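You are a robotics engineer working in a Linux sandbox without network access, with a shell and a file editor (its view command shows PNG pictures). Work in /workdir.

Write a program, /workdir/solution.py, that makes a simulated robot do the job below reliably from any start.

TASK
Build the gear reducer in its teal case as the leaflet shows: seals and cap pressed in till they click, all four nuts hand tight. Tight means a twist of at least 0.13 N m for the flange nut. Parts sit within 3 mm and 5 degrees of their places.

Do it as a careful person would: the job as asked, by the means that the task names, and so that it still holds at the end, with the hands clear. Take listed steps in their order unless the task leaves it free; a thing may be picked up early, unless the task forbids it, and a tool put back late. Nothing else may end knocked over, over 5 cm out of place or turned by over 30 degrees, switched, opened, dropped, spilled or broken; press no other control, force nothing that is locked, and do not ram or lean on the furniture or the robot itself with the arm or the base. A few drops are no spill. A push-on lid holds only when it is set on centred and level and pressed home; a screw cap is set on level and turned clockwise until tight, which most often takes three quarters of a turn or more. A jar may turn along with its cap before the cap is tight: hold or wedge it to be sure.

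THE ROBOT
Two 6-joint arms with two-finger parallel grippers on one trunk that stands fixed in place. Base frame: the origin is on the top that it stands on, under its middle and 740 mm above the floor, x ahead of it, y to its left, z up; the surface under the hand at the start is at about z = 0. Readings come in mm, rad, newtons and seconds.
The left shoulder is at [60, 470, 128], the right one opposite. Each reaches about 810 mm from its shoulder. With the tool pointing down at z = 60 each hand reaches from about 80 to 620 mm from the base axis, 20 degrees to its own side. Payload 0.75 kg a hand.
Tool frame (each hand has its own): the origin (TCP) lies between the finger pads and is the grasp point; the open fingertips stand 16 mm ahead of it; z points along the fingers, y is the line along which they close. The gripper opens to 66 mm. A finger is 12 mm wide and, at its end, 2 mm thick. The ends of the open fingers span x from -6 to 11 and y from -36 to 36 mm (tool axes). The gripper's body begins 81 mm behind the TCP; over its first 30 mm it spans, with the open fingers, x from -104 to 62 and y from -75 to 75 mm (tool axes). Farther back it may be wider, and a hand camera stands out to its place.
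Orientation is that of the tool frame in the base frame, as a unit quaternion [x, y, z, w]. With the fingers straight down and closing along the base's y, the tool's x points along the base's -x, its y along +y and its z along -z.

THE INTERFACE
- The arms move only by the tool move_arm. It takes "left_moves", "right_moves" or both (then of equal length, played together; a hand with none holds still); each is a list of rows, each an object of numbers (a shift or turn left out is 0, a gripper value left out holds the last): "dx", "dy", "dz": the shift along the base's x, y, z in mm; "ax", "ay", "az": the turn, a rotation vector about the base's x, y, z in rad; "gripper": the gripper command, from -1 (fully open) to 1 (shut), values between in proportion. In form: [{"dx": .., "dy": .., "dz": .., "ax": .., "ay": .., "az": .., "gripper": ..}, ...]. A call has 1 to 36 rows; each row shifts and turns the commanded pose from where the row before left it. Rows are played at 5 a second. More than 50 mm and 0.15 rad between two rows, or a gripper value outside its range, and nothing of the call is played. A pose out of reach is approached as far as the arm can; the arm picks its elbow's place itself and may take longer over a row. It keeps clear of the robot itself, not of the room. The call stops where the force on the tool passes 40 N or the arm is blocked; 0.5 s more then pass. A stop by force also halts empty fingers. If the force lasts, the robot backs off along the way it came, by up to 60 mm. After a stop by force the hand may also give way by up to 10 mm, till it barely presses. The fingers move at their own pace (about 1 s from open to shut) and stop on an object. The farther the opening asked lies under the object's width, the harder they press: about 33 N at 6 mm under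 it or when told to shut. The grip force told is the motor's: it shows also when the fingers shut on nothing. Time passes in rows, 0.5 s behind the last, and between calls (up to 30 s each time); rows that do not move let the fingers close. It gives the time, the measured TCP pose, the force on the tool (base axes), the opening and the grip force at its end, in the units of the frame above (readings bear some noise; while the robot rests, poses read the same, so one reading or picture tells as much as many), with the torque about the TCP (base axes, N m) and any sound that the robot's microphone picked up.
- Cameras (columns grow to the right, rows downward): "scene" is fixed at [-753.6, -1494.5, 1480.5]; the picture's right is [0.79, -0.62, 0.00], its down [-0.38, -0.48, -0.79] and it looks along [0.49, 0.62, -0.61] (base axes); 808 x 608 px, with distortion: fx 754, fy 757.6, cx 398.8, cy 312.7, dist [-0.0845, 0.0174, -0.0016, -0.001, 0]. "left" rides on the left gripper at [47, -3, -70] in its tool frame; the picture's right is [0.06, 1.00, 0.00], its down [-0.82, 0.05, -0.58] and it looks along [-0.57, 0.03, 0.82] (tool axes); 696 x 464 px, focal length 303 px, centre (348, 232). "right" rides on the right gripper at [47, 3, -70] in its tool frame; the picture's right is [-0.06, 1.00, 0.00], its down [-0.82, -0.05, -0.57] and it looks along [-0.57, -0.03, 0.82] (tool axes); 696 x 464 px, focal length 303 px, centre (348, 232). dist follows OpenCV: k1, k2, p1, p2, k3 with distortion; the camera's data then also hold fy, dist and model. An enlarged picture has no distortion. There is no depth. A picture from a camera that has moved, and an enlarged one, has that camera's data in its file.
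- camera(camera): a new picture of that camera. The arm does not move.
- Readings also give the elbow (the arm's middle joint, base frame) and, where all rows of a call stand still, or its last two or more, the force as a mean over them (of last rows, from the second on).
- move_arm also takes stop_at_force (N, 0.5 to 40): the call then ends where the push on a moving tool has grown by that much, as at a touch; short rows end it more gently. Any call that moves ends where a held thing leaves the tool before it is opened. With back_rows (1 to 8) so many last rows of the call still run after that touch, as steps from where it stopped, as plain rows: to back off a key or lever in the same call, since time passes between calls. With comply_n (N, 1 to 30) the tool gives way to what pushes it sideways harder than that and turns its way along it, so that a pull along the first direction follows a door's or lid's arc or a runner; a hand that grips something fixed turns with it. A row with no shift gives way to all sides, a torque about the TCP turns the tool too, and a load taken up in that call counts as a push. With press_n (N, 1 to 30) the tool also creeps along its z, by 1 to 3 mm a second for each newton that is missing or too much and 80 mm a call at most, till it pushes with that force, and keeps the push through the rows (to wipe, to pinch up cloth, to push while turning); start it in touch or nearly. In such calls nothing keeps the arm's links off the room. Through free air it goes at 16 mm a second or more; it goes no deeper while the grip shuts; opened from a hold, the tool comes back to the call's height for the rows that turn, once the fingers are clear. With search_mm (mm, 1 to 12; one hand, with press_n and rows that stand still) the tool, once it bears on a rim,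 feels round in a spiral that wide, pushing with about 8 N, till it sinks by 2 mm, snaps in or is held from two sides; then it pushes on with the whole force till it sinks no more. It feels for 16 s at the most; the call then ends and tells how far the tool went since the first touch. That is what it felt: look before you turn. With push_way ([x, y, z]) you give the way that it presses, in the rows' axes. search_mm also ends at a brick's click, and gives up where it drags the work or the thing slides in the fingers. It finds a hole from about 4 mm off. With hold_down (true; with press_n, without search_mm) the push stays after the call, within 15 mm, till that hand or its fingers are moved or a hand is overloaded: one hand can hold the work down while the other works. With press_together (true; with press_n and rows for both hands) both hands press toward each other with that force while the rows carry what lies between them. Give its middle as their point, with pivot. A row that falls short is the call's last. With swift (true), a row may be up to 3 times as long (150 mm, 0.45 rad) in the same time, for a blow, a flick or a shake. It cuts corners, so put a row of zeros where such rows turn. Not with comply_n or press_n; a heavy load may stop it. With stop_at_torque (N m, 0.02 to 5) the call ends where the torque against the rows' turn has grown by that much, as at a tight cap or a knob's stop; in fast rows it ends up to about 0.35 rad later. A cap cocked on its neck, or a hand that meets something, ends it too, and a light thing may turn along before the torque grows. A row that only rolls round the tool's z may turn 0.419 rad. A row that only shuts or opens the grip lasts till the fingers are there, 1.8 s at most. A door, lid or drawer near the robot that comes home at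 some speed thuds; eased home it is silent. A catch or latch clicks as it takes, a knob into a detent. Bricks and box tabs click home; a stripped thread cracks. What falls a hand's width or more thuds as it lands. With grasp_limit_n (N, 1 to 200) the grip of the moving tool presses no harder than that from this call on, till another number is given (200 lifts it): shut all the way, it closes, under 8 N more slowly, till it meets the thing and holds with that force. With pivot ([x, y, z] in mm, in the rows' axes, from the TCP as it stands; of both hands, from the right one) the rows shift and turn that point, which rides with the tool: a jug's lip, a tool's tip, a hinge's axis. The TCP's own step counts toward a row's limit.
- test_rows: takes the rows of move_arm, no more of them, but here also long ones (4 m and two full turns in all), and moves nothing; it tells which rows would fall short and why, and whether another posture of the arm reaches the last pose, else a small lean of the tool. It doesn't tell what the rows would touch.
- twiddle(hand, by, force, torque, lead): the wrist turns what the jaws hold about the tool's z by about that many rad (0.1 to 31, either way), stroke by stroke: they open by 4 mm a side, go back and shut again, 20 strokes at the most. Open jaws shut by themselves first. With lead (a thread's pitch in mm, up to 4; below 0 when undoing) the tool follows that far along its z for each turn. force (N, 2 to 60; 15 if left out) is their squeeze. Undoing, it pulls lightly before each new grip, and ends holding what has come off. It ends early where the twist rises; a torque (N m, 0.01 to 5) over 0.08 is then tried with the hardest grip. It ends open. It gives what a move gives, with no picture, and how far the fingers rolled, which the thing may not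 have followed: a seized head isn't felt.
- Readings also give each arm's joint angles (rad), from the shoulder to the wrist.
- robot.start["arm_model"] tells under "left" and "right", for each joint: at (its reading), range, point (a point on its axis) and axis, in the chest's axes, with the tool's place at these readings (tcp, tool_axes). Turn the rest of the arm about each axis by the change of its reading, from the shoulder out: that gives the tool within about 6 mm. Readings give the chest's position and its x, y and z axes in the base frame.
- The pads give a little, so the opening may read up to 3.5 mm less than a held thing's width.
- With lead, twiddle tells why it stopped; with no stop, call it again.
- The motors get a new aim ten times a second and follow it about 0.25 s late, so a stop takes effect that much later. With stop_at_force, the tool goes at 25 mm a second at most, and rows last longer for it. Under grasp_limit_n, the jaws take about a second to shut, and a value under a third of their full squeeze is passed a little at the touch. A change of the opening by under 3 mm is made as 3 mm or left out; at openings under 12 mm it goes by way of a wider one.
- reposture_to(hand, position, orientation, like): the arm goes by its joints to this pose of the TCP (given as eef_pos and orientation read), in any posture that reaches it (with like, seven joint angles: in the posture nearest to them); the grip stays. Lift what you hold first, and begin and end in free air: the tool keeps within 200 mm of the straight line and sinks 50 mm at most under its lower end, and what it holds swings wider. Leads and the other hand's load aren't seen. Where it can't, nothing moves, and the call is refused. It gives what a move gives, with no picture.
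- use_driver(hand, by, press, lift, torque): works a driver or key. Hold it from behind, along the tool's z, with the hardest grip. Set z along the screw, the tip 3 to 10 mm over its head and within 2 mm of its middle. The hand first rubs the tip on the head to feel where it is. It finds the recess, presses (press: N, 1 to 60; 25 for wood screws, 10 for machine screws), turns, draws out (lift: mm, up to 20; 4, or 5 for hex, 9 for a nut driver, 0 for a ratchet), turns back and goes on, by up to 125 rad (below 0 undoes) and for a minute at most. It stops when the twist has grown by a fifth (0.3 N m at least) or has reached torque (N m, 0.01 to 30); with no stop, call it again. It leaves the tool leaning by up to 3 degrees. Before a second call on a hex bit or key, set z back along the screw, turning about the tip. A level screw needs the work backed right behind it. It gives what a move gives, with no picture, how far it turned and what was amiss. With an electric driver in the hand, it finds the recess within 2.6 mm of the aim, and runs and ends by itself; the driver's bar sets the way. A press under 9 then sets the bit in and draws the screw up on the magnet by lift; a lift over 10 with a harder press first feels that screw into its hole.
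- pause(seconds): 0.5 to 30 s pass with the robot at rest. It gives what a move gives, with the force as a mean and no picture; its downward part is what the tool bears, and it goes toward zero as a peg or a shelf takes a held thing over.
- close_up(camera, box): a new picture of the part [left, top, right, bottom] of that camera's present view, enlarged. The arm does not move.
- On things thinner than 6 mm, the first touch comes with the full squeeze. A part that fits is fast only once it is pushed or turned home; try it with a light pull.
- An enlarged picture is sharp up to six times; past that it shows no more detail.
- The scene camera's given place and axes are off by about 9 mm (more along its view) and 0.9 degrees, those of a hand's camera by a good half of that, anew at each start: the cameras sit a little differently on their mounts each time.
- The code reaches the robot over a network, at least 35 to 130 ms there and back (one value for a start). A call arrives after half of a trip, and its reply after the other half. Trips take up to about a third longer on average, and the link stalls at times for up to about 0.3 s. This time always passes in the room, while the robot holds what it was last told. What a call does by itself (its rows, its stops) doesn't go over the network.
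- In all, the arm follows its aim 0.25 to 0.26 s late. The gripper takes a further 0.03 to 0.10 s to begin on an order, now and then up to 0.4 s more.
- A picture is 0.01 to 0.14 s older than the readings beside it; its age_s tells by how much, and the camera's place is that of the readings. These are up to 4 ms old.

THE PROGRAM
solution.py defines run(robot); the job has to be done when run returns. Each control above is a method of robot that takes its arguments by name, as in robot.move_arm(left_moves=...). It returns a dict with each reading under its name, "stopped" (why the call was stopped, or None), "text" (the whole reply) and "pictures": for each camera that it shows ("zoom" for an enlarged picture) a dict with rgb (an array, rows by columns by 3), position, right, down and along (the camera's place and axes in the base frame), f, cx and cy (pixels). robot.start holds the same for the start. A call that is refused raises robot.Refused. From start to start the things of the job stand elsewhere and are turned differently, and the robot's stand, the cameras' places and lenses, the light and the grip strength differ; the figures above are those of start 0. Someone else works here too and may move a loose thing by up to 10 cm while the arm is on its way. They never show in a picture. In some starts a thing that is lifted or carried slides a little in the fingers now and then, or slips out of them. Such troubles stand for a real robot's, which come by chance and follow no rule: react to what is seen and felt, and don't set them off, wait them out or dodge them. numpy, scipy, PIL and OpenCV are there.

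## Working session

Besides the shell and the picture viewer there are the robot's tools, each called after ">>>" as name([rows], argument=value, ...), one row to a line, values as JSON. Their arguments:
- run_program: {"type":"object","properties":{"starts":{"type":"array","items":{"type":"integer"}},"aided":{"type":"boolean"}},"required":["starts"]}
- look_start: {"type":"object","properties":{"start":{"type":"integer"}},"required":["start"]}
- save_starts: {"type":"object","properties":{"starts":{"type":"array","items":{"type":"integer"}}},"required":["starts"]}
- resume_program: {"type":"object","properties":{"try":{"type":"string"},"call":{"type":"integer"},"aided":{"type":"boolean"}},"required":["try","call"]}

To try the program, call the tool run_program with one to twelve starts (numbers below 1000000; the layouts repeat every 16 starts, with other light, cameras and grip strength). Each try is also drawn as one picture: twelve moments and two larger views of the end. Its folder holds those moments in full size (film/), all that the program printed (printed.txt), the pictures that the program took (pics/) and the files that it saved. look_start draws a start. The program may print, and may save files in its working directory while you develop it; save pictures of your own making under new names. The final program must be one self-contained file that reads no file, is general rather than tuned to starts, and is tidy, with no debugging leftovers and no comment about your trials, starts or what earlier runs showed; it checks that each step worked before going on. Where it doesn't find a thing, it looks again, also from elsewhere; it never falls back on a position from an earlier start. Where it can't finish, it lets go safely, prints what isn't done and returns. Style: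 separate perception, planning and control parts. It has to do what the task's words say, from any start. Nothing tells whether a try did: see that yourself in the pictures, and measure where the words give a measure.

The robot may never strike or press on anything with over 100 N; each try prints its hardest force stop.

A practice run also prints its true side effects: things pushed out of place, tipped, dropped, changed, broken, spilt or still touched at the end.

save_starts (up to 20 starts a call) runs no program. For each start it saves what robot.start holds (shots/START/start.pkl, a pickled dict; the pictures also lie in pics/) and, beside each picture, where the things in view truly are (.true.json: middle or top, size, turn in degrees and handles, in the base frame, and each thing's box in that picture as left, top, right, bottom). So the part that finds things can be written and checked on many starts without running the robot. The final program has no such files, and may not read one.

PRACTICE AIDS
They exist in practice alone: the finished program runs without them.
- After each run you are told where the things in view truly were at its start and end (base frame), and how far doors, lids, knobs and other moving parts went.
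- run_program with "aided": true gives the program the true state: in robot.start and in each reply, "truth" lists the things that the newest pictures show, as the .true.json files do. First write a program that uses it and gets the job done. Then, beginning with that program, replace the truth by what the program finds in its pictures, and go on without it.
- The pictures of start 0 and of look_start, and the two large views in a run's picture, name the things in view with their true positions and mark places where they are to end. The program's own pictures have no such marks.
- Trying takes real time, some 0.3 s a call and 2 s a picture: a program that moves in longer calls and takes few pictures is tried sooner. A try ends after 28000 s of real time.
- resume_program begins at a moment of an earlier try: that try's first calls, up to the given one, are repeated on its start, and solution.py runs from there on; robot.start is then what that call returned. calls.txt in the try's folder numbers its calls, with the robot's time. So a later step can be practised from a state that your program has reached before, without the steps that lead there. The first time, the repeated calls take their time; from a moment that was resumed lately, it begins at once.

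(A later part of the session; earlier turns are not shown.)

```bash
cd /workdir; ls; ls src dev; wc -l src/*.py dev/*.py
```

```text
__pycache__
dev
lay.py
pics
runs
shots
solution.py
src
start0
dev:
__pycache__
an_id.py
an_id2.py
an_id3.py
an_id4.py
an_play.py
an_play2.py
an_settle.py
an_step.py
an_step2.py
an_step3.py
b.sh
build.sh
cal1.pkl
cal3.pkl
cal6.pkl
case_g.pkl
casefit.py
devtools.py
err1.pkl
err1.py
err2.py
err3.pkl
err4.py
exp1.py
exp2.py
exp3.py
exp4.py
exp5.py
exp6.py
exp7.py
exp_id.py
exp_nut.py
exp_parts.py
exp_play.py
exp_settle.py
exp_step.py
lib.py
mont.py
n.sh
rect.py
refine.py
resume.txt
show.py
showlog.py
t_cal.py
t_case.py
t_chart.py
t_col.py
t_cover.py
t_crop.py
t_dbg.py
t_finger.py
t_gask.py
t_key.py
t_key2.py
t_key3.py
t_plan.py
t_self.py
t_surv.py
t_wheel.py
t_wheel2.py
t_wheel3.py
t_wheel4.py
tri.py
vis0.py
xlib.py

src:
a_geometry.py
b_edges.py
c_arm.py
d_shapes.py
d_zparts.py
e_vision.py
f_calibration.py
g_scene.py
g_survey.py
h_plan.py
k_hand.py
l_cell.py
m_skills.py
n_job.py
   126 src/a_geometry.py
   112 src/b_edges.py
    60 src/c_arm.py
    68 src/d_shapes.py
   361 src/d_zparts.py
   188 src/e_vision.py
    83 src/f_calibration.py
   153 src/g_scene.py
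   165 src/g_survey.py
   238 src/h_plan.py
   213 src/k_hand.py
    87 src/l_cell.py
   363 src/m_skills.py
   213 src/n_job.py
    13 dev/an_id.py
    12 dev/an_id2.py
    22 dev/an_id3.py
    13 dev/an_id4.py
    15 dev/an_play.py
    12 dev/an_play2.py
     6 dev/an_settle.py
     7 dev/an_step.py
     9 dev/an_step2.py
     8 dev/an_step3.py
    98 dev/casefit.py
    83 dev/devtools.py
    14 dev/err1.py
    28 dev/err2.py
    49 dev/err4.py
    52 dev/exp1.py
    16 dev/exp2.py
    18 dev/exp3.py
    42 dev/exp4.py
    19 dev/exp5.py
     6 dev/exp6.py
     3 dev/exp7.py
    24 dev/exp_id.py
    42 dev/exp_nut.py
    27 dev/exp_parts.py
    25 dev/exp_play.py
    21 dev/exp_settle.py
    17 dev/exp_step.py
    47 dev/lib.py
    10 dev/mont.py
    25 dev/rect.py
    59 dev/refine.py
    23 dev/show.py
    10 dev/showlog.py
    26 dev/t_cal.py
    38 dev/t_case.py
    14 dev/t_chart.py
    21 dev/t_col.py
    49 dev/t_cover.py
    11 dev/t_crop.py
    10 dev/t_dbg.py
    39 dev/t_finger.py
    48 dev/t_gask.py
    13 dev/t_key.py
    12 dev/t_key2.py
    20 dev/t_key3.py
    29 dev/t_plan.py
    15 dev/t_self.py
    21 dev/t_surv.py
    23 dev/t_wheel.py
    13 dev/t_wheel2.py
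     9 dev/t_wheel3.py
    25 dev/t_wheel4.py
    14 dev/tri.py
    16 dev/vis0.py
    33 dev/xlib.py
  3804 total
```

```bash
cd /workdir; cat src/a_*.py; cat src/k_hand.py
```

```text
"""Builds the gear reducer with two soft arms and their hand cameras.

The file has four parts: geometry (frames and the shapes of the parts), perception (pictures to
poses), planning (grasps, reach and routes) and control (motions, skills and the leaflet's steps).
Lengths are in mm and angles in rad. Poses are 4 x 4 matrices.
"""
from dataclasses import dataclass, replace
from itertools import islice

import cv2
import numpy as np
from scipy.spatial.transform import Rotation

# ======================================================================================
# GEOMETRY: frames
# ======================================================================================

X, Y, Z = np.eye(3)
TOOL_DOWN = np.diag([-1.0, 1.0, -1.0])
rad = np.radians


def pose(position=(0, 0, 0), axes=np.eye(3)):
    matrix = np.eye(4)
    matrix[:3, :3], matrix[:3, 3] = axes, position
    return matrix


def turn(vector):
    return cv2.Rodrigues(np.asarray(vector, float))[0]


def turn_vector(axes):
    return Rotation.from_matrix(axes).as_rotvec()


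def inverse(frame):
    return pose(-frame[:3, :3].T @ frame[:3, 3], frame[:3, :3].T)


def carry(frame, points):
    """Points given in a frame, expressed in its parent."""
    return np.asarray(points, float) @ frame[:3, :3].T + frame[:3, 3]


def nudged(frame, step):
    """A frame shifted by step[:3] and turned about its own origin by step[3:] (parent's axes)."""
    return pose(frame[:3, 3] + step[:3], turn(step[3:]) @ frame[:3, :3])


def difference(goal, frame):
    """The step that nudges a frame onto the goal."""
    return np.r_[goal[:3, 3] - frame[:3, 3], turn_vector(goal[:3, :3] @ frame[:3, :3].T)]


def shifted(frame, shift):
    return pose(frame[:3, 3] + shift, frame[:3, :3])


def raised(frame, height):
    return shifted(frame, height * Z)


def spun(frame, angle):
    """A frame turned about its own z."""
    return frame @ pose(axes=turn(angle * Z))


def turned_about(frame, point, vector):
    """A frame turned by a rotation vector about a point of its parent."""
    return pose(point + turn(vector) @ (frame[:3, 3] - point), turn(vector) @ frame[:3, :3])


def length(vector):
    return float(np.linalg.norm(vector))


def unit(vectors):
    vectors = np.asarray(vectors, float)
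    return vectors / np.maximum(np.linalg.norm(vectors, axis=-1, keepdims=True), 1e-12)


def turn_between(a, b):
    """The shortest turn that takes direction a to direction b."""
    axis = np.cross(unit(a), unit(b))
    return turn(unit(axis) * np.arctan2(length(axis), unit(a) @ unit(b)))


def lean_of(frame):
    """The angle between a frame's z and the vertical."""
    return float(np.arccos(np.clip(frame[2, 2], -1, 1)))


def heading(vector):
    return float(np.arctan2(vector[1], vector[0]))


def radial(angle):
    angle = np.asarray(angle, float)
    return np.stack([np.cos(angle), np.sin(angle), 0 * angle], -1)


def wrap(angle, period=2 * np.pi):
    return (angle + period / 2) % period - period / 2


def cross_matrix(v):
    return np.array([[0, -v[2], v[1]], [v[2], 0, -v[0]], [-v[1], v[0], 0]])


def spread(shift, tilt, lift=None, spin=None):
    """Covariance of a pose that is known to so many mm and degrees (sideways, upward; tilt, spin)."""
    lift, spin = shift if lift is None else lift, tilt if spin is None else spin
    return np.diag(np.r_[shift, shift, lift, rad([tilt, tilt, spin])] ** 2)


def moved_origin(arm):
    """Maps a step about one point to the same motion about a point that lies 'arm' away."""
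    matrix = np.eye(6)
    matrix[:3, 3:] = -cross_matrix(arm)
    return matrix


class Trouble(Exception):
    """A step did not work as it should."""


# ======================================================================================
# CONTROL: the arms
# ======================================================================================

ROW_KEYS = ("dx", "dy", "dz", "ax", "ay", "az")
WIDEST = 66.0
FINGERTIPS = np.array([PAD, 0, TIP])
# How widely each joint's resting place scatters from move to move.
SCATTER = np.array([1.7, 1.5, 4.0, 1.9, 3.5, 2.4]) / 1000
# Joint steps too small to be worth starting: the other joints make up for them.
STICKING = np.array([0.4, 13.0, 1.0, 1.0, 0.8, 1.5]) / 1000


def joint_play(arm, q):
    """Half the play that friction leaves between each joint and its command."""
    span = length((arm.tool(q)[:3, 3] - arm.shoulder)[:2])
    return np.array([2.6, 2 + 0.03 * span, 6.5, 3.2, 2.5, 2.4]) / 1000


class Link:
    """The robot with its newest readings."""

    def __init__(self, robot):
        self.robot, self.readings = robot, robot.start

    def call(self, name, **arguments):
        self.readings = getattr(self.robot, name)(**arguments)
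        return self.readings

    def picture(self, camera, box=None):
        reply = self.robot.camera(camera=camera) if box is None else self.robot.close_up(camera=camera, box=box)
        return reply["pictures"][camera if box is None else "zoom"]


class Hand:
    """An arm with its gripper and camera. Its goals are true poses of the tool."""

    def __init__(self, link, side, calibration):
        self.link, self.side, self.calibration = link, side, calibration
        self.arm = calibration.arms[side]
        self.lose_course()
        self.camera = View(link.readings["pictures"][side], side, self.read, self.opening)

    def _reading(self, name):
        return self.link.readings[f"{self.side}_{name}"]

    @property
    def read(self):
        return pose(self._reading("eef_pos"), Rotation.from_quat(self._reading("orientation")).as_matrix())

    @property
    def tool(self):
        return self.calibration.tool(self.side, self.read)

    @property
    def opening(self):
        return self._reading("gripper_width")

    @property
    def force(self):
        return np.array(self._reading("wrist_force"))

    # ---- pictures

    def _view(self, picture):
        return self.calibration.place(View(picture, self.side, self.read, self.opening))

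    def look(self, points=None):
        """A picture, enlarged to hold these points if any are given."""
        if points is None:
            return self._view(self.link.picture(self.side))
        camera, size = self.camera, np.array(self.camera.rgb.shape[1::-1])
        camera.pose = self.tool @ self.calibration.mount(camera)
        pixels = np.clip(camera.project(points), 0, size)
        half = size / 2 * np.clip((np.ptp(pixels, axis=0) / size).max(), 1 / 6, 1)
        middle = np.clip((pixels.min(0) + pixels.max(0)) / 2, half, size - half)
        return self._view(self.link.picture(self.side, [int(edge) for edge in np.r_[middle - half, middle + half]]))

    def look_wide(self):
        """All that lies under and ahead of the hand, enlarged twice."""
        height, width = self.camera.rgb.shape[:2]
        return self._view(side_by_side(*(self.link.picture(self.side, [left, 0, left + width // 2, height // 2])
                                         for left in (0, width // 2))))

    # ---- where the joints rest, their scatter apart

    def lose_course(self):
        self.course, self.doubt = self.arm.solve(self.read), np.full(6, 0.02 ** 2)
        self.bearing = np.zeros(6)      # the way that each joint last moved
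        self.sag = np.zeros(6)          # how far each joint's command lies beyond it, play apart

    def correct_course(self):
        """A Kalman step with the readings of a hand that touches nothing."""
        surprise = self.arm.solve(self.read) - self.course
        doubt = np.maximum(self.doubt, surprise ** 2 - 4 * SCATTER ** 2)
        gain = doubt / (doubt + SCATTER ** 2)
        self.course, self.sag, self.doubt = self.course + gain * surprise, self.sag - gain * surprise, doubt * (1 - gain)

    @property
    def aim(self):
        """Where the tool would rest if it touched nothing."""
        return self.calibration.tool(self.side, self.arm.tool(self.course))

    # ---- motions

    def _joint_path(self, goals, pace, point):
        """Joint angles, row by row, along straight legs. A wide turn follows the joints' own way."""
        path, start = [], self.arm.tool(self.course)
        for goal in goals:
            end = self.calibration.reading_for(self.side, goal)
            q_start, q_end = self.arm.solve(start), self.arm.solve(end)
            step, roll = difference(end, start), abs(q_end - q_start)[5]
            count = int(np.ceil(max(length(step[:3]) / pace, max(length(step[3:]), roll) / 0.135, 1e-6)))
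            for share in np.arange(1, count + 1) / count:
                tool = nudged(start, share * step)
                if max(length(step[3:]), roll) > 0.6:
                    tool[:3, :3] = self.arm.tool(q_start + share * (q_end - q_start))[:3, :3]
                path.append(self.arm.solve(within_reach(self.arm, tool, 8, point)))
            start = end
        return path

    def _rows(self, path, point):
        """Rows that lead the joints along a path, taking up their play where they turn back."""
        now, bearing, moving = self.course, self.bearing, np.zeros(6, bool)
        rows, command = [], self.arm.tool(now + self.sag + bearing * joint_play(self.arm, now))
        for q in path:
            going = np.ones(6, bool)
            for joint in (1, 2, 3, 0, 4, 5):
                step = q[joint] - now[joint]
                going[joint] = abs(step) > STICKING[joint] or moving[joint] and step * bearing[joint] > 0
                if not going[joint]:
                    q = self.arm.with_joints_held(q, now, ~going, point)
            bearing = np.where(going, np.sign(q - now), bearing)
            now, moving, last = q, moving | going, command
            command = self.arm.tool(now + self.sag + bearing * joint_play(self.arm, now))
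            step = difference(command, last)
            count = int(np.ceil(max(length(step[:3]) / 49.5, length(step[3:]) / 0.148, 1e-6)))
            rows += [dict(zip(ROW_KEYS, map(float, step / count))) for _ in range(count)]
        self.doubt = self.doubt + (0.025 * length(now - self.course)) ** 2 + (0.25 * SCATTER) ** 2
        self.doubt += (0.15 * (bearing - self.bearing) * joint_play(self.arm, now)) ** 2
        self.course, self.bearing = now, bearing
        return rows

    def play(self, rows, **options):
        """Plays rows. Gives why they were stopped, or None."""
        for first in range(0, len(rows), 36):
            stopped = self.link.call("move_arm", **{f"{self.side}_moves": rows[first:first + 36]}, **options)["stopped"]
            if stopped:
                self.lose_course()
                return stopped
        return None

    def move(self, *goals, point=FINGERTIPS, pace=45.0, opening=None, touch=False, **options):
        """Moves through the goals. 'point' rides on the tool and is kept on its course most exactly."""
        rows = self._rows(self._joint_path(goals, pace, point), point) + [{"dz": 0.0}] * 2
        if opening is not None:
            rows[0]["gripper"] = self._grip_value(opening)
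        stopped = self.play(rows, **options)
        if not (stopped or touch):
            self.correct_course()
        return stopped

    def travel(self, goal, level, **options):
        """Goes up to a level, across and down to the goal."""
        ends = [within_reach(self.arm, raised(end, level - end[2, 3])) for end in (self.aim, goal) if end[2, 3] < level - 5]
        if self.move(*ends, goal, **options):
            raise Trouble(f"the {self.side} arm was stopped on its way")

    def settle(self, goal, point=FINGERTIPS, sideways=1.0, upward=1.5, tries=3):
        """Moves in free air until a point that rides on the tool is where the goal puts it."""
        for _ in range(tries):
            miss = carry(goal, point) - carry(self.tool, point)
            if length(miss[:2]) < sideways and abs(miss[2]) < upward:
                return
            self.move(goal, point=point, pace=12)

    def above(self, goal):
        return (carry(self.tool, FINGERTIPS) - carry(goal, FINGERTIPS))[2]

    def descend(self, goal):
        """Lowers the fingers to where they may touch something. Tells whether they got there."""
        self.move(goal, pace=7, touch=True)
        if 1.0 < abs(self.above(goal)) < 4:
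            self.move(raised(goal, -0.8 * self.above(goal)), touch=True)
        return self.above(goal) < 1.8

    @property
    def clicked(self):
        return any(word in line for line in self.link.readings["text"].splitlines() if line.startswith("heard")
                   for word in ("snap", "click"))

    def bear_down(self, force):
        """Pushes down harder and harder, up to a force or a click, and eases off. Tells whether it clicked."""
        depth, clicked = 0.0, False
        while not clicked and self.force[2] < force and depth < 1.6 * force:
            step = float(np.clip(0.7 * (force - self.force[2]), 3, 12))
            if self.play([{"dz": -step / 3}] * 3 + [{"dz": 0.0}] * 2):
                return self.clicked
            depth, clicked = depth + step, self.clicked
            note("   bear", depth, self.force, self.tool[:3, 3])
        if depth:
            self.play([{"dz": depth / 4}] * 4)
        return clicked

    @staticmethod
    def _grip_value(opening):
        return float(np.clip(1 - 2 * opening / WIDEST, -1, 1))

    def grip(self, opening, **options):
        """Sets the fingers and waits for them."""
        self.play([{"gripper": self._grip_value(opening)}], **options)
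        return self.opening
```

```bash
cd /workdir; cat src/l_cell.py; cat dev/devtools.py; cat dev/b.sh dev/build.sh
```

```text
# ======================================================================================
# CONTROL: looking round and calibrating
# ======================================================================================

CLEAR_LEVEL = 165.0
# Where each hand stops to look at the bench, and how far it leans forward there.
SWEEPS = {"left": [(380, 140, 0.15), (250, 130, -0.03), (110, 150, -0.1), (250, 340, -0.08), (440, 340, 0.0)],
          "right": [(390, -130, 0.15), (250, -120, -0.03), (110, -140, -0.1), (150, -340, -0.1), (280, -400, -0.05),
                    (380, -290, 0.0), (440, -420, 0.0), (540, -330, 0.15)]}


class Cell:
    """The two hands and what is known of their surroundings."""

    def __init__(self, robot):
        self.link = Link(robot)
        chest = np.array(robot.start["chest position"])
        self.calibration = Calibration({side: Kinematics(robot.start["arm_model"][side], chest) for side in SIDES})
        self.hands = {side: Hand(self.link, side, self.calibration) for side in SIDES}

    @property
    def case(self):
        return self.calibration.case()

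    def park(self, hand):
        """Takes a hand to its own side, out of the other one's way."""
        goal = pose([330, hand.arm.shoulder[1] * 0.88, 260], tool_axes(0))
        if length(difference(goal, hand.tool)[:3]) > 30:
            hand.travel(goal, CLEAR_LEVEL + 30)

    def take(self, side):
        """Gives one hand the bench."""
        self.park(self.hands["left" if side == "right" else "right"])
        return self.hands[side]

    def calibrate_fingers(self, hand):
        for index, opening in enumerate((WIDEST, 48, 32)):
            hand.grip(opening)
            view = hand.look(carry(hand.tool, [[20, -48, TIP], [-30, 48, 0]]))
            fit = fit_fingers(view, 0 if index else 14)
            if fit.share < 0.5 or not self.calibration.learn_fingers(view, fit):
                raise Trouble(f"the {hand.side} camera does not show its fingers as expected")

    def sweep(self, hand):
        """Pictures of one half of the bench from high up."""
        views = []
        for x, y, lean in SWEEPS[hand.side]:
            hand.travel(within_reach(hand.arm, pose([x, y, 290], tool_axes(0, lean))), CLEAR_LEVEL, opening=WIDEST)
            views.append(hand.look_wide())
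        return views

    def calibrate_arm(self, hand, spins):
        """Looks at the empty case in several postures and learns the arm's errors from it."""
        learned = 0
        postures = [(250, 0, 0), (235, -0.9, 0.1), (250, -0.4, 0.45), (235, 0.9, 0.1), (300, 0.4, -0.15), (225, 0, 0.2)]
        for distance, swing, lean in postures:
            hand.travel(viewpoint(hand, carry(self.case, [0, -12, 40]), distance, swing, lean), CLEAR_LEVEL - 25)
            view = hand.look()
            if learned:
                start = best_shifts(view, empty_case, self.case, 8, 2)[0]
                fit = fit_shape(view, empty_case, start, spread(10, 3), [4, 3, 2, 1.5, 1, 1])
            else:
                fit = search_case(view, self.case, spins, 60 if len(spins) > 1 else 36)
                if len(spins) > 1 and fit.share > 0.42:
                    self.calibration.rough_case = pose(self.case[:3, 3], turn(heading(fit.pose[:3, 0]) * Z))
            learned += fit.share > 0.42 and self.calibration.learn_case(view, fit)
            note("case", hand.side, round(fit.share, 2), learned)
        if learned < 3:
            raise Trouble(f"the {hand.side} camera does not find the case")

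    def look_round(self):
        """Calibrates both arms and gives pictures of the whole bench."""
        views = []
        for side in SIDES:
            hand = self.take(side)
            views += self.sweep(hand)
            self.calibrate_fingers(hand)
        rough = spot_case([self.calibration.place(view) for view in views])
        if rough is None:
            raise Trouble("the case is not in sight")
        self.calibration.rough_case = pose(rough)
        for side, spins in (("right", np.arange(0, 2 * np.pi, rad(15))), ("left", [0.0])):
            hand = self.take(side)
            hand.grip(WIDEST)
            self.calibrate_arm(hand, spins)
        return [self.calibration.place(view) for view in views]

# ---- development only
import pickle, time, sys, traceback, os
np.set_printoptions(precision=2, suppress=True, linewidth=200)
DEV = dict(pics=0, tag='', cell=None, calls=0, t0=time.time(), T={})
PARTS = {v.name: v for v in list(globals().values()) if isinstance(v, Part)}
NAMES={'small ball bearing':SMALL_BEARING,'large ball bearing':LARGE_BEARING,'small oil seal':SMALL_SEAL,'large oil seal':LARGE_SEAL,'blind cap':CAP,'spacer sleeve':SLEEVE,'hollow output shaft':HOLLOW_SHAFT,'input pinion shaft':PINION,'layshaft gear':LAYSHAFT,'bronze output wheel':WHEEL,'green gasket':GASKET,'gear case cover':COVER,'flange nut':NUT}
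def note(*words):
    if words == (None,): return
    cell = DEV['cell']
    with open('notes.txt', 'a') as f:
        print('%4.0f %4.0f c%d p%d' % (time.time() - DEV['t0'], cell.link.readings['clock'] if cell else 0, DEV['calls'], DEV['pics']), *words, file=f)
def deg(d): return np.r_[d[:3], np.degrees(d[3:])]
def thin(view):
    return dict(jpg=cv2.imencode('.jpg', view.rgb, [1, 97, cv2.IMWRITE_JPEG_SAMPLING_FACTOR, cv2.IMWRITE_JPEG_SAMPLING_FACTOR_444])[1], f=view.f, centre=view.centre, read=view.read, pose=view.pose, side=view.side, tool_read=view.tool_read, tool=view.tool, opening=view.opening)
_look, _init, _fit_shape = Hand._view, Cell.__init__, fit_shape
def look(self, *a, **k):
    view = _look(self, *a, **k); view.number = DEV['pics']
    with open('views.pkl', 'ab') as f:
        pickle.dump(dict(thin(view), wide=view.rgb.shape[1] > 1000, n=DEV['pics'], tag=DEV['tag'], case=self.calibration.case(), state=self.calibration.state, truth=DEV.get('truth')), f)
    return view
def fit_shape(views, shape, *a, **k):
    fit = _fit_shape(views, shape, *a, **k)
    for view in views if isinstance(views, list) else [views]:
        if hasattr(view, 'number'):
            with open('fits.pkl', 'ab') as f:
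                pickle.dump((view.number, getattr(shape, 'name', 'case'), fit.matched, fit.share, fit.pose, view.project(seen_outline(view, shape, fit.pose).points).astype(np.float32)), f)
    return fit
_move = Link.move
def call(self, **k):
    stopped = _move(self, **k); r = self.readings; DEV['calls'] += 1
    with open('replies.txt', 'a') as f:
        print('#%d' % DEV['calls'], {a: (len(b) if 'moves' in a else b) for a, b in k.items()}, '\n', '\n'.join(l for l in r['text'].split('\n') if not l.startswith('truth')), file=f)
    extra = [l for l in r['text'].split('\n') if l.strip() and not l.startswith(('clock', 'left_', 'right_', 'chest', 'left joints', 'right joints', 'truth', 'stops so far', 'stopped in'))]
    if extra or stopped: note('  >>', stopped, ' | '.join(extra)[:400])
    DEV['now'] = r.get('truth')
    return stopped
def picture(self, camera, box=None):
    reply = self.robot.camera(camera=camera) if box is None else self.robot.close_up(camera=camera, box=box)
    DEV['calls'] += 1; DEV['pics'] += 1; DEV['now'] = DEV['truth'] = reply.get('truth')
    for t in DEV['truth'] or []: DEV['T'][(t['name'], tuple(t['centre']))] = t
    return reply["pictures"][camera if box is None else "zoom"]
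def init(self, robot):
    _init(self, robot); DEV['cell'] = self
Hand._view, Link.move, Link.picture, Cell.__init__ = look, call, picture, init
def tell(part=None, within=110):
    near = DEV['cell'].case[:3, 3]
    if not DEV.get('now'): return
    note('TRUTH', '; '.join('%s %s t%s y%s z%s' % (t['name'], (np.array(t['centre'][:2]) - near[:2]).round(), t['tilt'], t['yaw'], t['foot_top_z']) for t in DEV['now'] or [] if (part is None or NAMES.get(t['name']) is part) and length(np.array(t['centre'][:2]) - near[:2]) < within))
class Saver(pickle.Pickler):
    def persistent_id(self, o):
        if isinstance(o, Part): return ('part', o.name)
        if isinstance(o, Link): return ('link',)
        if isinstance(o, Step): return ('step', [s.name for s in STEPS].index(o.name))
        if isinstance(o, Grip): return next(('grip', p.name, i) for p in PARTS.values() for i, g in enumerate(p.grips) if g is o)
class Loader(pickle.Unpickler):
    def persistent_load(self, k): return self.link if k[0] == 'link' else STEPS[k[1]] if k[0] == 'step' else PARTS[k[1]] if k[0] == 'part' else PARTS[k[1]].grips[k[2]]
    def find_class(self, m, n): return globals()[n] if n in globals() and not m.startswith('numpy') else super().find_class(m, n)
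def checkpoint(state, name=''):
    import types; m = types.ModuleType(__name__); m.__dict__.update(globals()); sys.modules[__name__] = m
    with open('ck_%d.pkl' % DEV['calls'], 'wb') as f: Saver(f).dump((state, DEV['cell'], DEV['calls'], DEV['pics'], DEV['cell'].link.readings['clock']))
    note('CHECKPOINT', name, DEV['calls'])
def restore(robot):
    if robot.start['clock'] < 0.5: return None
    with open(open('/workdir/dev/resume.txt').read().strip(), 'rb') as f:
        loader = Loader(f); loader.link = Link(robot); state, DEV['cell'], DEV['calls'], DEV['pics'], clock = loader.load()
    for h in DEV['cell'].hands.values(): h.__dict__.setdefault('sag', np.zeros(6))
    note('RESUMED', clock, robot.start['clock']); return state
def begin(job):
    DEV['tag'] = job.todo[0].name; checkpoint(job, job.todo[0].name)
    if job.todo[0].name == STOP: raise Hopeless('dev stop')
STOP = None
def run(robot):
    job = restore(robot)
    if job is None: DEV['tag'] = 'round'; job = Job(robot)
    try: job.build()
    except (Trouble, Hopeless) as reason:
        note('GAVE UP', repr(reason)); print('Stopped:', reason, job.todo[0].name)
    except Exception:
        note('CRASH', traceback.format_exc()); print('crash', job.todo[0].name)
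    else: note('BUILT'); print('built')
    pickle.dump((job.cell.calibration.state, job.cell.calibration.covariance, job.cell.calibration.rough_case), open('cal.pkl', 'wb'))
    job.stand_clear()
#!/bin/bash
# dev build: src + devtools + experiment
cd /workdir; dev/build.sh dev/devtools.py "$@" && python3 -m pyflakes solution.py 2>/dev/null | grep -v 'redefinition\|imported but' | head
#!/bin/bash
# usage: build.sh [extra files appended]
cd /workdir
cat src/*.py "$@" > solution.py
python3 -m py_compile solution.py && wc -l solution.py
```

```bash
cd /workdir; cat src/m_skills.py
```

```text
# ======================================================================================
# CONTROL: carrying parts
# ======================================================================================

# Where a part is tried, one after the other, when it does not enter its seat.
PECKS = np.vstack([np.zeros((3, 3)), (0.5 + 0.1 * np.arange(15))[:, None] * radial(2.4 * np.arange(15))])
# The openings asked for a pinch that is too light to buckle the gasket, from its width downward.
LIGHT_PINCHES = (0.4, 0.1, -0.1, -0.2, -0.2, -0.25, -0.25, -0.3, -0.3, -0.35, -0.35, -0.4)
PLAINLY_SEEN = 0.45


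def around(points, margin):
    return np.vstack([points + margin * way for way in (X, -X, Y, -Y)])


def case_offset(view, bench):
    """The small motion that takes the case to where it appears from the arm's present posture."""
    fit = measure_assembly(view, bench)
    note("case seen", round(fit.share, 2), fit.matched, deg(difference(fit.pose, bench.case.pose)))
    return fit.pose @ inverse(bench.case.pose) if fit.share > 0.35 and fit.matched > 60 else np.eye(4)


class Carrier:
    """A hand that takes one part to a seat."""

    def __init__(self, cell, bench, hold):
        self.bench, self.hold = bench, hold
        self.item, self.part, self.seat, self.grip = hold.item, hold.item.part, hold.seat, hold.grip
        self.hand = cell.take(hold.side)
        self.in_hand, self.holding = inverse(hold.grasp), False
        self.target, self.offset, self.aside = None, np.eye(4), np.zeros(3)

    @property
    def pose(self):
        return self.hand.tool @ self.in_hand

    # ---- picking up

    def _over(self, height):
        """The tool's pose with its fingertips so far from touching the part."""
        tool = self.item.pose @ self.hold.grasp
        if self.item.upright:
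            return raised(tool, self.part.height - self.grip.low + height)
        return shifted(tool, -(18 + height) * tool[:3, 2])

    def _sight(self, reach):
        view = self.hand.look(around(self.item.hull, reach + 4))
        if self.bench.on_case(self.item):
            fit = measure_on_case(view, self.part, self.bench.uncovered(self.item), self.item.pose, 0)
        else:
            fit = measure_on_table(view, self.item, reach)
        change = difference(fit.pose, self.item.pose)
        note("sight", self.part.name, round(fit.share, 2), deg(change))
        if fit.share < PLAINLY_SEEN:
            raise Missing(f"the {self.part.name} is not where it was")
        self.item.pose = fit.pose
        return change

    def approach(self):
        """Goes over the part and measures it. Tells whether it stands as the plan took it to."""
        self.hand.travel(within_reach(self.hand.arm, self._over(35)), CLEAR_LEVEL, opening=WIDEST)
        self.hand.grip(WIDEST)
        change = self._sight(9)
        return length(change[:3]) < 8 and length(change[3:]) < rad(6)

    def _straddle(self):
        """Brings the open fingers round the part."""
        hand, grip = self.hand, self.grip
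        for _ in range(4):
            hand.move(self._over(14), pace=20)
            hand.grip(WIDEST)
            self._sight(3)
            hand.move(self._over(5), pace=10, opening=grip.width + 2 * grip.room)
            hand.settle(self._over(5), sideways=1.5, upward=2.5)
            if hand.descend(self.item.pose @ self.hold.grasp):
                return
            note("STALLED", deg(difference(hand.tool, self.item.pose @ self.hold.grasp)))
        raise Missing(f"the fingers do not get round the {self.part.name}")

    def _pinch_lightly(self):
        for margin in LIGHT_PINCHES:
            self.hand.grip(self.grip.width + 6.5)
            self.hand.grip(self.grip.width + margin)
            note("pinch", margin, self.hand.opening, self.hand.squeeze)
            if self.hand.squeeze > 1.1 and self.hand.opening < self.grip.width + 0.3:
                return

    def pick(self):
        hand = self.hand
        self._straddle()
        note("at grasp", deg(difference(hand.tool, self.item.pose @ self.hold.grasp)))
        if self.part is GASKET:
            self._pinch_lightly()
        else:
            hand.grip(0)
        note("gripped", hand.opening, self.grip.width)
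        self.in_hand = inverse(hand.tool) @ self.item.pose
        self.in_hand[1, 3] = inverse(self.hold.grasp)[1, 3]
        self.holding = True
        self.check_grip()
        hand.rise(max(30.0, self.seat.pose[2, 3] + self.seat.entry + 15 - self.item.place[2]) if self.bench.on_case(self.item) else 30.0)

    @property
    def has_part(self):
        return self.holding and -5 < self.hand.opening - self.grip.width < 3

    def check_grip(self):
        if not self.has_part:
            raise Slipped(f"the {self.part.name} is not between the fingers")

    def measure(self):
        """Measures the part in the fingers."""
        self.check_grip()
        view = self.hand.look(around(carry(self.pose, self.part.hull), 7))
        fit = measure_in_hand(view, self.part, self.pose)
        note("in hand", round(fit.share, 2), fit.matched, deg(difference(inverse(view.tool) @ fit.pose, self.in_hand)), deg(difference(inverse(view.tool) @ fit.pose, inverse(self.hold.grasp))))
        if fit.share > 0.35:
            self.in_hand = inverse(view.tool) @ fit.pose
        elif self.part is GASKET:
            raise Slipped("the gasket is not between the fingers")

    # ---- setting down

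    def _measure_case(self):
        if self.bench.on_case(Item(self.part, self.target)):
            view = self.hand.look()
            if self.part is not GASKET:
                view.hide(carry(self.pose, self.part.hull))
            self.offset = case_offset(view, self.bench)

    def _goal(self, height):
        return shifted(self.offset @ self.target, height * Z + self.aside) @ inverse(self.in_hand)

    def _go(self, height, **options):
        """Moves the part to a height above its seat."""
        self.hand.move(self._goal(height), point=self.in_hand[:3, 3], **options)
        note("   go %.1f" % height, self.aside[:2], deg(difference(self.pose, self.offset @ self.target)), self.hand.force)

    @property
    def height(self):
        return (self.pose - self.offset @ self.target)[2, 3]

    @property
    def off_centre(self):
        """How far sideways the part's worst point is from where it is to go."""
        ends = self.part.hull[self.part.hull[:, 2] < 1] if self.seat.keyed else np.zeros((1, 3))
        return np.linalg.norm((carry(self.pose, ends) - carry(self.offset @ self.target, ends))[:, :2], axis=1).max()

    def bring(self, target, entry):
        """Carries the part to just above the height at which it meets its seat."""
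        hand = self.hand
        self.target, self.offset, self.aside = target, np.eye(4), np.zeros(3)
        self.measure()
        hang = max((tool[2, 3] - carry(tool @ self.in_hand, self.part.hull)[:, 2].min() for tool in (hand.tool, self._goal(0))))
        hand.travel(within_reach(hand.arm, self._goal(entry + 60)), CLEAR_LEVEL - TIP + hang, pace=40)
        for height, pace in ((entry + 16, 12), (entry + 9, 8)):
            self.measure()
            self._measure_case()
            self._go(height, pace=pace)

    def _pass_rim(self, rim, free):
        """Lowers the part lightly, at one place after the other, until it sinks past a rim."""
        target, aside, twists = self.target, self.aside, self.seat.twists
        for attempt, peck in enumerate(PECKS):
            self.target, self.aside = spun(target, twists[attempt % len(twists)]), aside + peck
            if attempt or self.height > rim + 6:
                self._go(rim + 4, pace=5, touch=not free)
            if attempt % 2:
                self.measure()
            self._go(rim - 3.5, pace=2.5, touch=True)
            if self.height < rim - 1.6:
                note("ENTERED", rim, attempt)
                return
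        raise Trouble(f"the {self.part.name} does not enter its place")

    def _centre(self, height):
        """Sets the part at a height again and again until it stands well centred there."""
        for attempt in range(14):
            self._go(height + 6, pace=5)
            self._go(height, pace=3, touch=True)
            self.measure()
            note("centre", attempt, self.off_centre, self.height)
            if self.off_centre < 0.8 + 0.05 * attempt and self.height < height + 2.5:
                return
        raise Trouble(f"the {self.part.name} does not come to stand over its place")

    def insert(self):
        seat = self.seat
        self.bring(spun(seat.pose, self.hold.set_down - self.hold.taken), seat.entry)
        if seat.by_eye:
            self._centre(seat.release)
            return
        for index, rim in enumerate(seat.rims):
            self._pass_rim(rim, free=index == 0)
        for deeper in (0, 2, 4):
            if self.height > seat.release + 1.2:
                self._go(seat.release - deeper, pace=4, touch=True)
        self.measure()

    def let_go(self):
        """Opens as far as there is room and lifts the fingers clear. The part is then taken to be at its target."""
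        hand, grip = self.hand, self.grip
        clearance = self.bench.clearance([self.item])
        fitting = (room for room in np.arange(grip.room, 2.5, -1) if
                   clearance(carry(hand.tool, hand_points(grip.width + 2 * room))) > 1)
        hand.grip(grip.width + 2 * next(fitting, 2.5))
        self.holding, self.item.pose = False, self.target
        self.withdraw()

    def withdraw(self):
        self.hand.rise(max(30.0, self.item.hull[:, 2].max() + 30 - self.hand.aim[2, 3],
                           self.bench.on_case(self.item) * (STUD_TOP + 25 - self.hand.aim[2, 3])))

    def put_back(self):
        """Lifts the part out of wherever it is and sets it down where it came from."""
        self.hand.rise(max(10.0, STUD_TOP + 25 - self.pose[2, 3]))
        self.bring(self.item.pose, 0)
        self._go(0, pace=3, touch=True)
        self.let_go()


# ======================================================================================
# CONTROL: checking, pressing and tightening
# ======================================================================================


def inspect(cell, bench, item, highest):
    """Where a part that should be at its place in the case truly is, or None if it is not seen there."""
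    hand = cell.view_of(carry(item.pose, item.part.height * Z))
    offset = case_offset(hand.look(), bench)
    view = hand.look(around(item.hull, 12))
    fit = measure_on_case(view, item.part, bench.uncovered(item), offset @ item.pose, highest)
    note("INSPECT", item.part.name, round(fit.share, 2), fit.matched, deg(difference(fit.pose, offset @ item.pose)))
    note(tell(item.part))
    return inverse(offset) @ fit.pose if fit.share > PLAINLY_SEEN else None


def press(cell, bench, item, spans, force, avoid=None):
    """Presses on a part with both fingertips. Gives the pose in which it did."""
    plan = plan_press(bench, cell.arms, item, spans, avoid)
    if plan is None:
        raise Trouble(f"no hand gets at the {item.part.name} to press it")
    side, goal, span = plan
    hand = cell.take(side)
    hand.travel(within_reach(hand.arm, raised(goal, 60)), CLEAR_LEVEL, opening=WIDEST)
    goal = case_offset(hand.look(), bench) @ goal
    hand.move(raised(goal, 26), pace=15, opening=span)
    hand.move(raised(goal, 18), pace=8)
    hand.move(raised(goal, -2), pace=4, touch=True)
    note("touched", side, span, deg(difference(hand.tool, goal)), hand.force)
    hand.bear_down(force)
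    hand.move(raised(goal, 25), raised(goal, 60), pace=12)
    return goal


def find_key(cell, shaft):
    """Looks round the hollow shaft for its key, and turns the shaft's frame to it."""
    hand = cell.take("right")
    inward = heading(hand.arm.shoulder - shaft.place)

    def look_from(direction):
        facing = inward + np.clip(wrap(direction - inward), -2.7, 2.7) + np.pi
        stand = within_reach(hand.arm, pose(shaft.place + (shaft.part.height + 35) * Z, tool_axes(facing)))
        hand.travel(stand, stand[2, 3], opening=WIDEST)
        score, frame = measure_key(hand.look(around(carry(shaft.pose, [10 * Z, 75 * Z]), 22)), shaft.pose)
        note("key", round(score, 3), round(np.degrees(heading(frame[:3, 0])) + 90, 1))
        return score, frame

    for swing in rad([0, 80, 150, 40, -40, -80, -150, -115, 115]):
        score, frame = look_from(inward + swing)
        if score > 0.14:
            score, frame = look_from(heading(frame[:3, 0]))
            if score > 0.15:
                shaft.pose = frame
                return
    raise Trouble("the hollow shaft's key is not seen")


class Fastener:
    """A hand that runs a nut down its stud, stroke by stroke, and tightens it."""
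    PITCH, FLAT, OPEN = 1.5, np.pi / 3, 30.0
    TIGHT = 0.25

    def __init__(self, cell, bench, nut, travel):
        self.grip, self.height = NUT.grips[0], travel
        plan = plan_strokes(cell.arms, nut.place + travel * Z)
        if plan is None:
            raise Hopeless("no hand can turn a nut on one of the studs")
        side, self.lean, self.half = plan
        self.hand, self.foot = cell.take(side), nut.place
        self.outward = heading(self.foot - self.hand.arm.shoulder)
        self.flats = heading(nut.pose[:3, 0]) + self.grip.facings[0]
        self.hand.travel(within_reach(self.hand.arm, raised(self._at(self.outward), 55)), CLEAR_LEVEL, opening=WIDEST)
        self.foot = carry(case_offset(self.hand.look(), bench), self.foot)
        self.idle = 0.0             # the twist read while the nut turns freely
        note("strokes", side, np.degrees([self.lean, self.half]))

    @property
    def facing(self):
        return self.outward + wrap(heading(self.hand.tool[:3, 1]) - np.pi / 2 - self.outward)

    def _at(self, facing, lower=0.0):
        return pose(self.foot + (self.height - lower) * Z) @ grasp_pose(self.grip, facing, self.lean)

    def _arc(self, start, end, lower=0.0):
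        count = int(abs(end - start) / 0.13) + 1
        return [self._at(start + (end - start) * share, lower * share) for share in np.arange(1, count + 1) / count]

    def _stroke_start(self):
        """The facing farthest anticlockwise at which the pads lie on two flats."""
        return self.flats + self.FLAT * np.floor((self.outward + self.half + 0.2 - self.flats) / self.FLAT)

    def _take_hold(self):
        """Swings the open fingers back round the nut and closes them on its flats."""
        hand = self.hand
        for _ in range(4):
            start = self._stroke_start()
            hand.move(*self._arc(self.facing, start))
            hand.settle(self._at(start), sideways=1.5)
            width = hand.grip(0)
            if 14 < width < 19.3:
                return start
            note("nut width", width)
            hand.grip(self.OPEN)
            self.height = max(-1.0, self.height + (2 if width > 19 else -3))
        raise Trouble("the fingers find no nut on the stud")

    def _twist(self):
        """Turns the gripped nut on in small steps. Tells whether it stands a tight nut's twist."""
        start = self.facing
        for angle in start - 0.04 * np.arange(1, 12):
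            self.hand.move(self._at(angle), touch=True)
            note("   twist", round(start - angle, 2), round(start - self.facing, 3), self.hand.torque, self.idle, self.hand.opening)
            if self.hand.torque[2] - self.idle > self.TIGHT:
                self.hand.move(self._at(self.facing), touch=True)
                return True
        return False

    def run(self):
        """Turns the nut until it is tight. Tells whether it got so."""
        hand, turned = self.hand, 0.0
        hand.move(raised(self._at(self._stroke_start()), 16), pace=20, opening=self.OPEN)
        hand.move(self._at(self._stroke_start()), pace=6)
        try:
            while turned < 55:
                start, end = self._take_hold(), self.outward - self.half
                lower = self.PITCH * (start - end) / (2 * np.pi) + (2.5 if turned < 4 else 0)
                stopped = hand.move(*self._arc(start, end, lower), touch=True, stop_at_torque=0.25)
                tight = stopped and self._twist()
                if not stopped:
                    self.idle = hand.torque[2]
                self.flats, swept = self.facing, max(0.3, start - self.facing)
                self.height = max(0.0, self.height - self.PITCH * swept / (2 * np.pi))
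                turned += swept
                note("turned %.1f" % turned, hand.tool[:3, 3] - self.foot, hand.opening, hand.force, hand.torque, bool(stopped))
                hand.grip(self.OPEN)
                if tight:
                    return True
            return False
        finally:
            hand.grip(self.OPEN)
            hand.rise(45)
```

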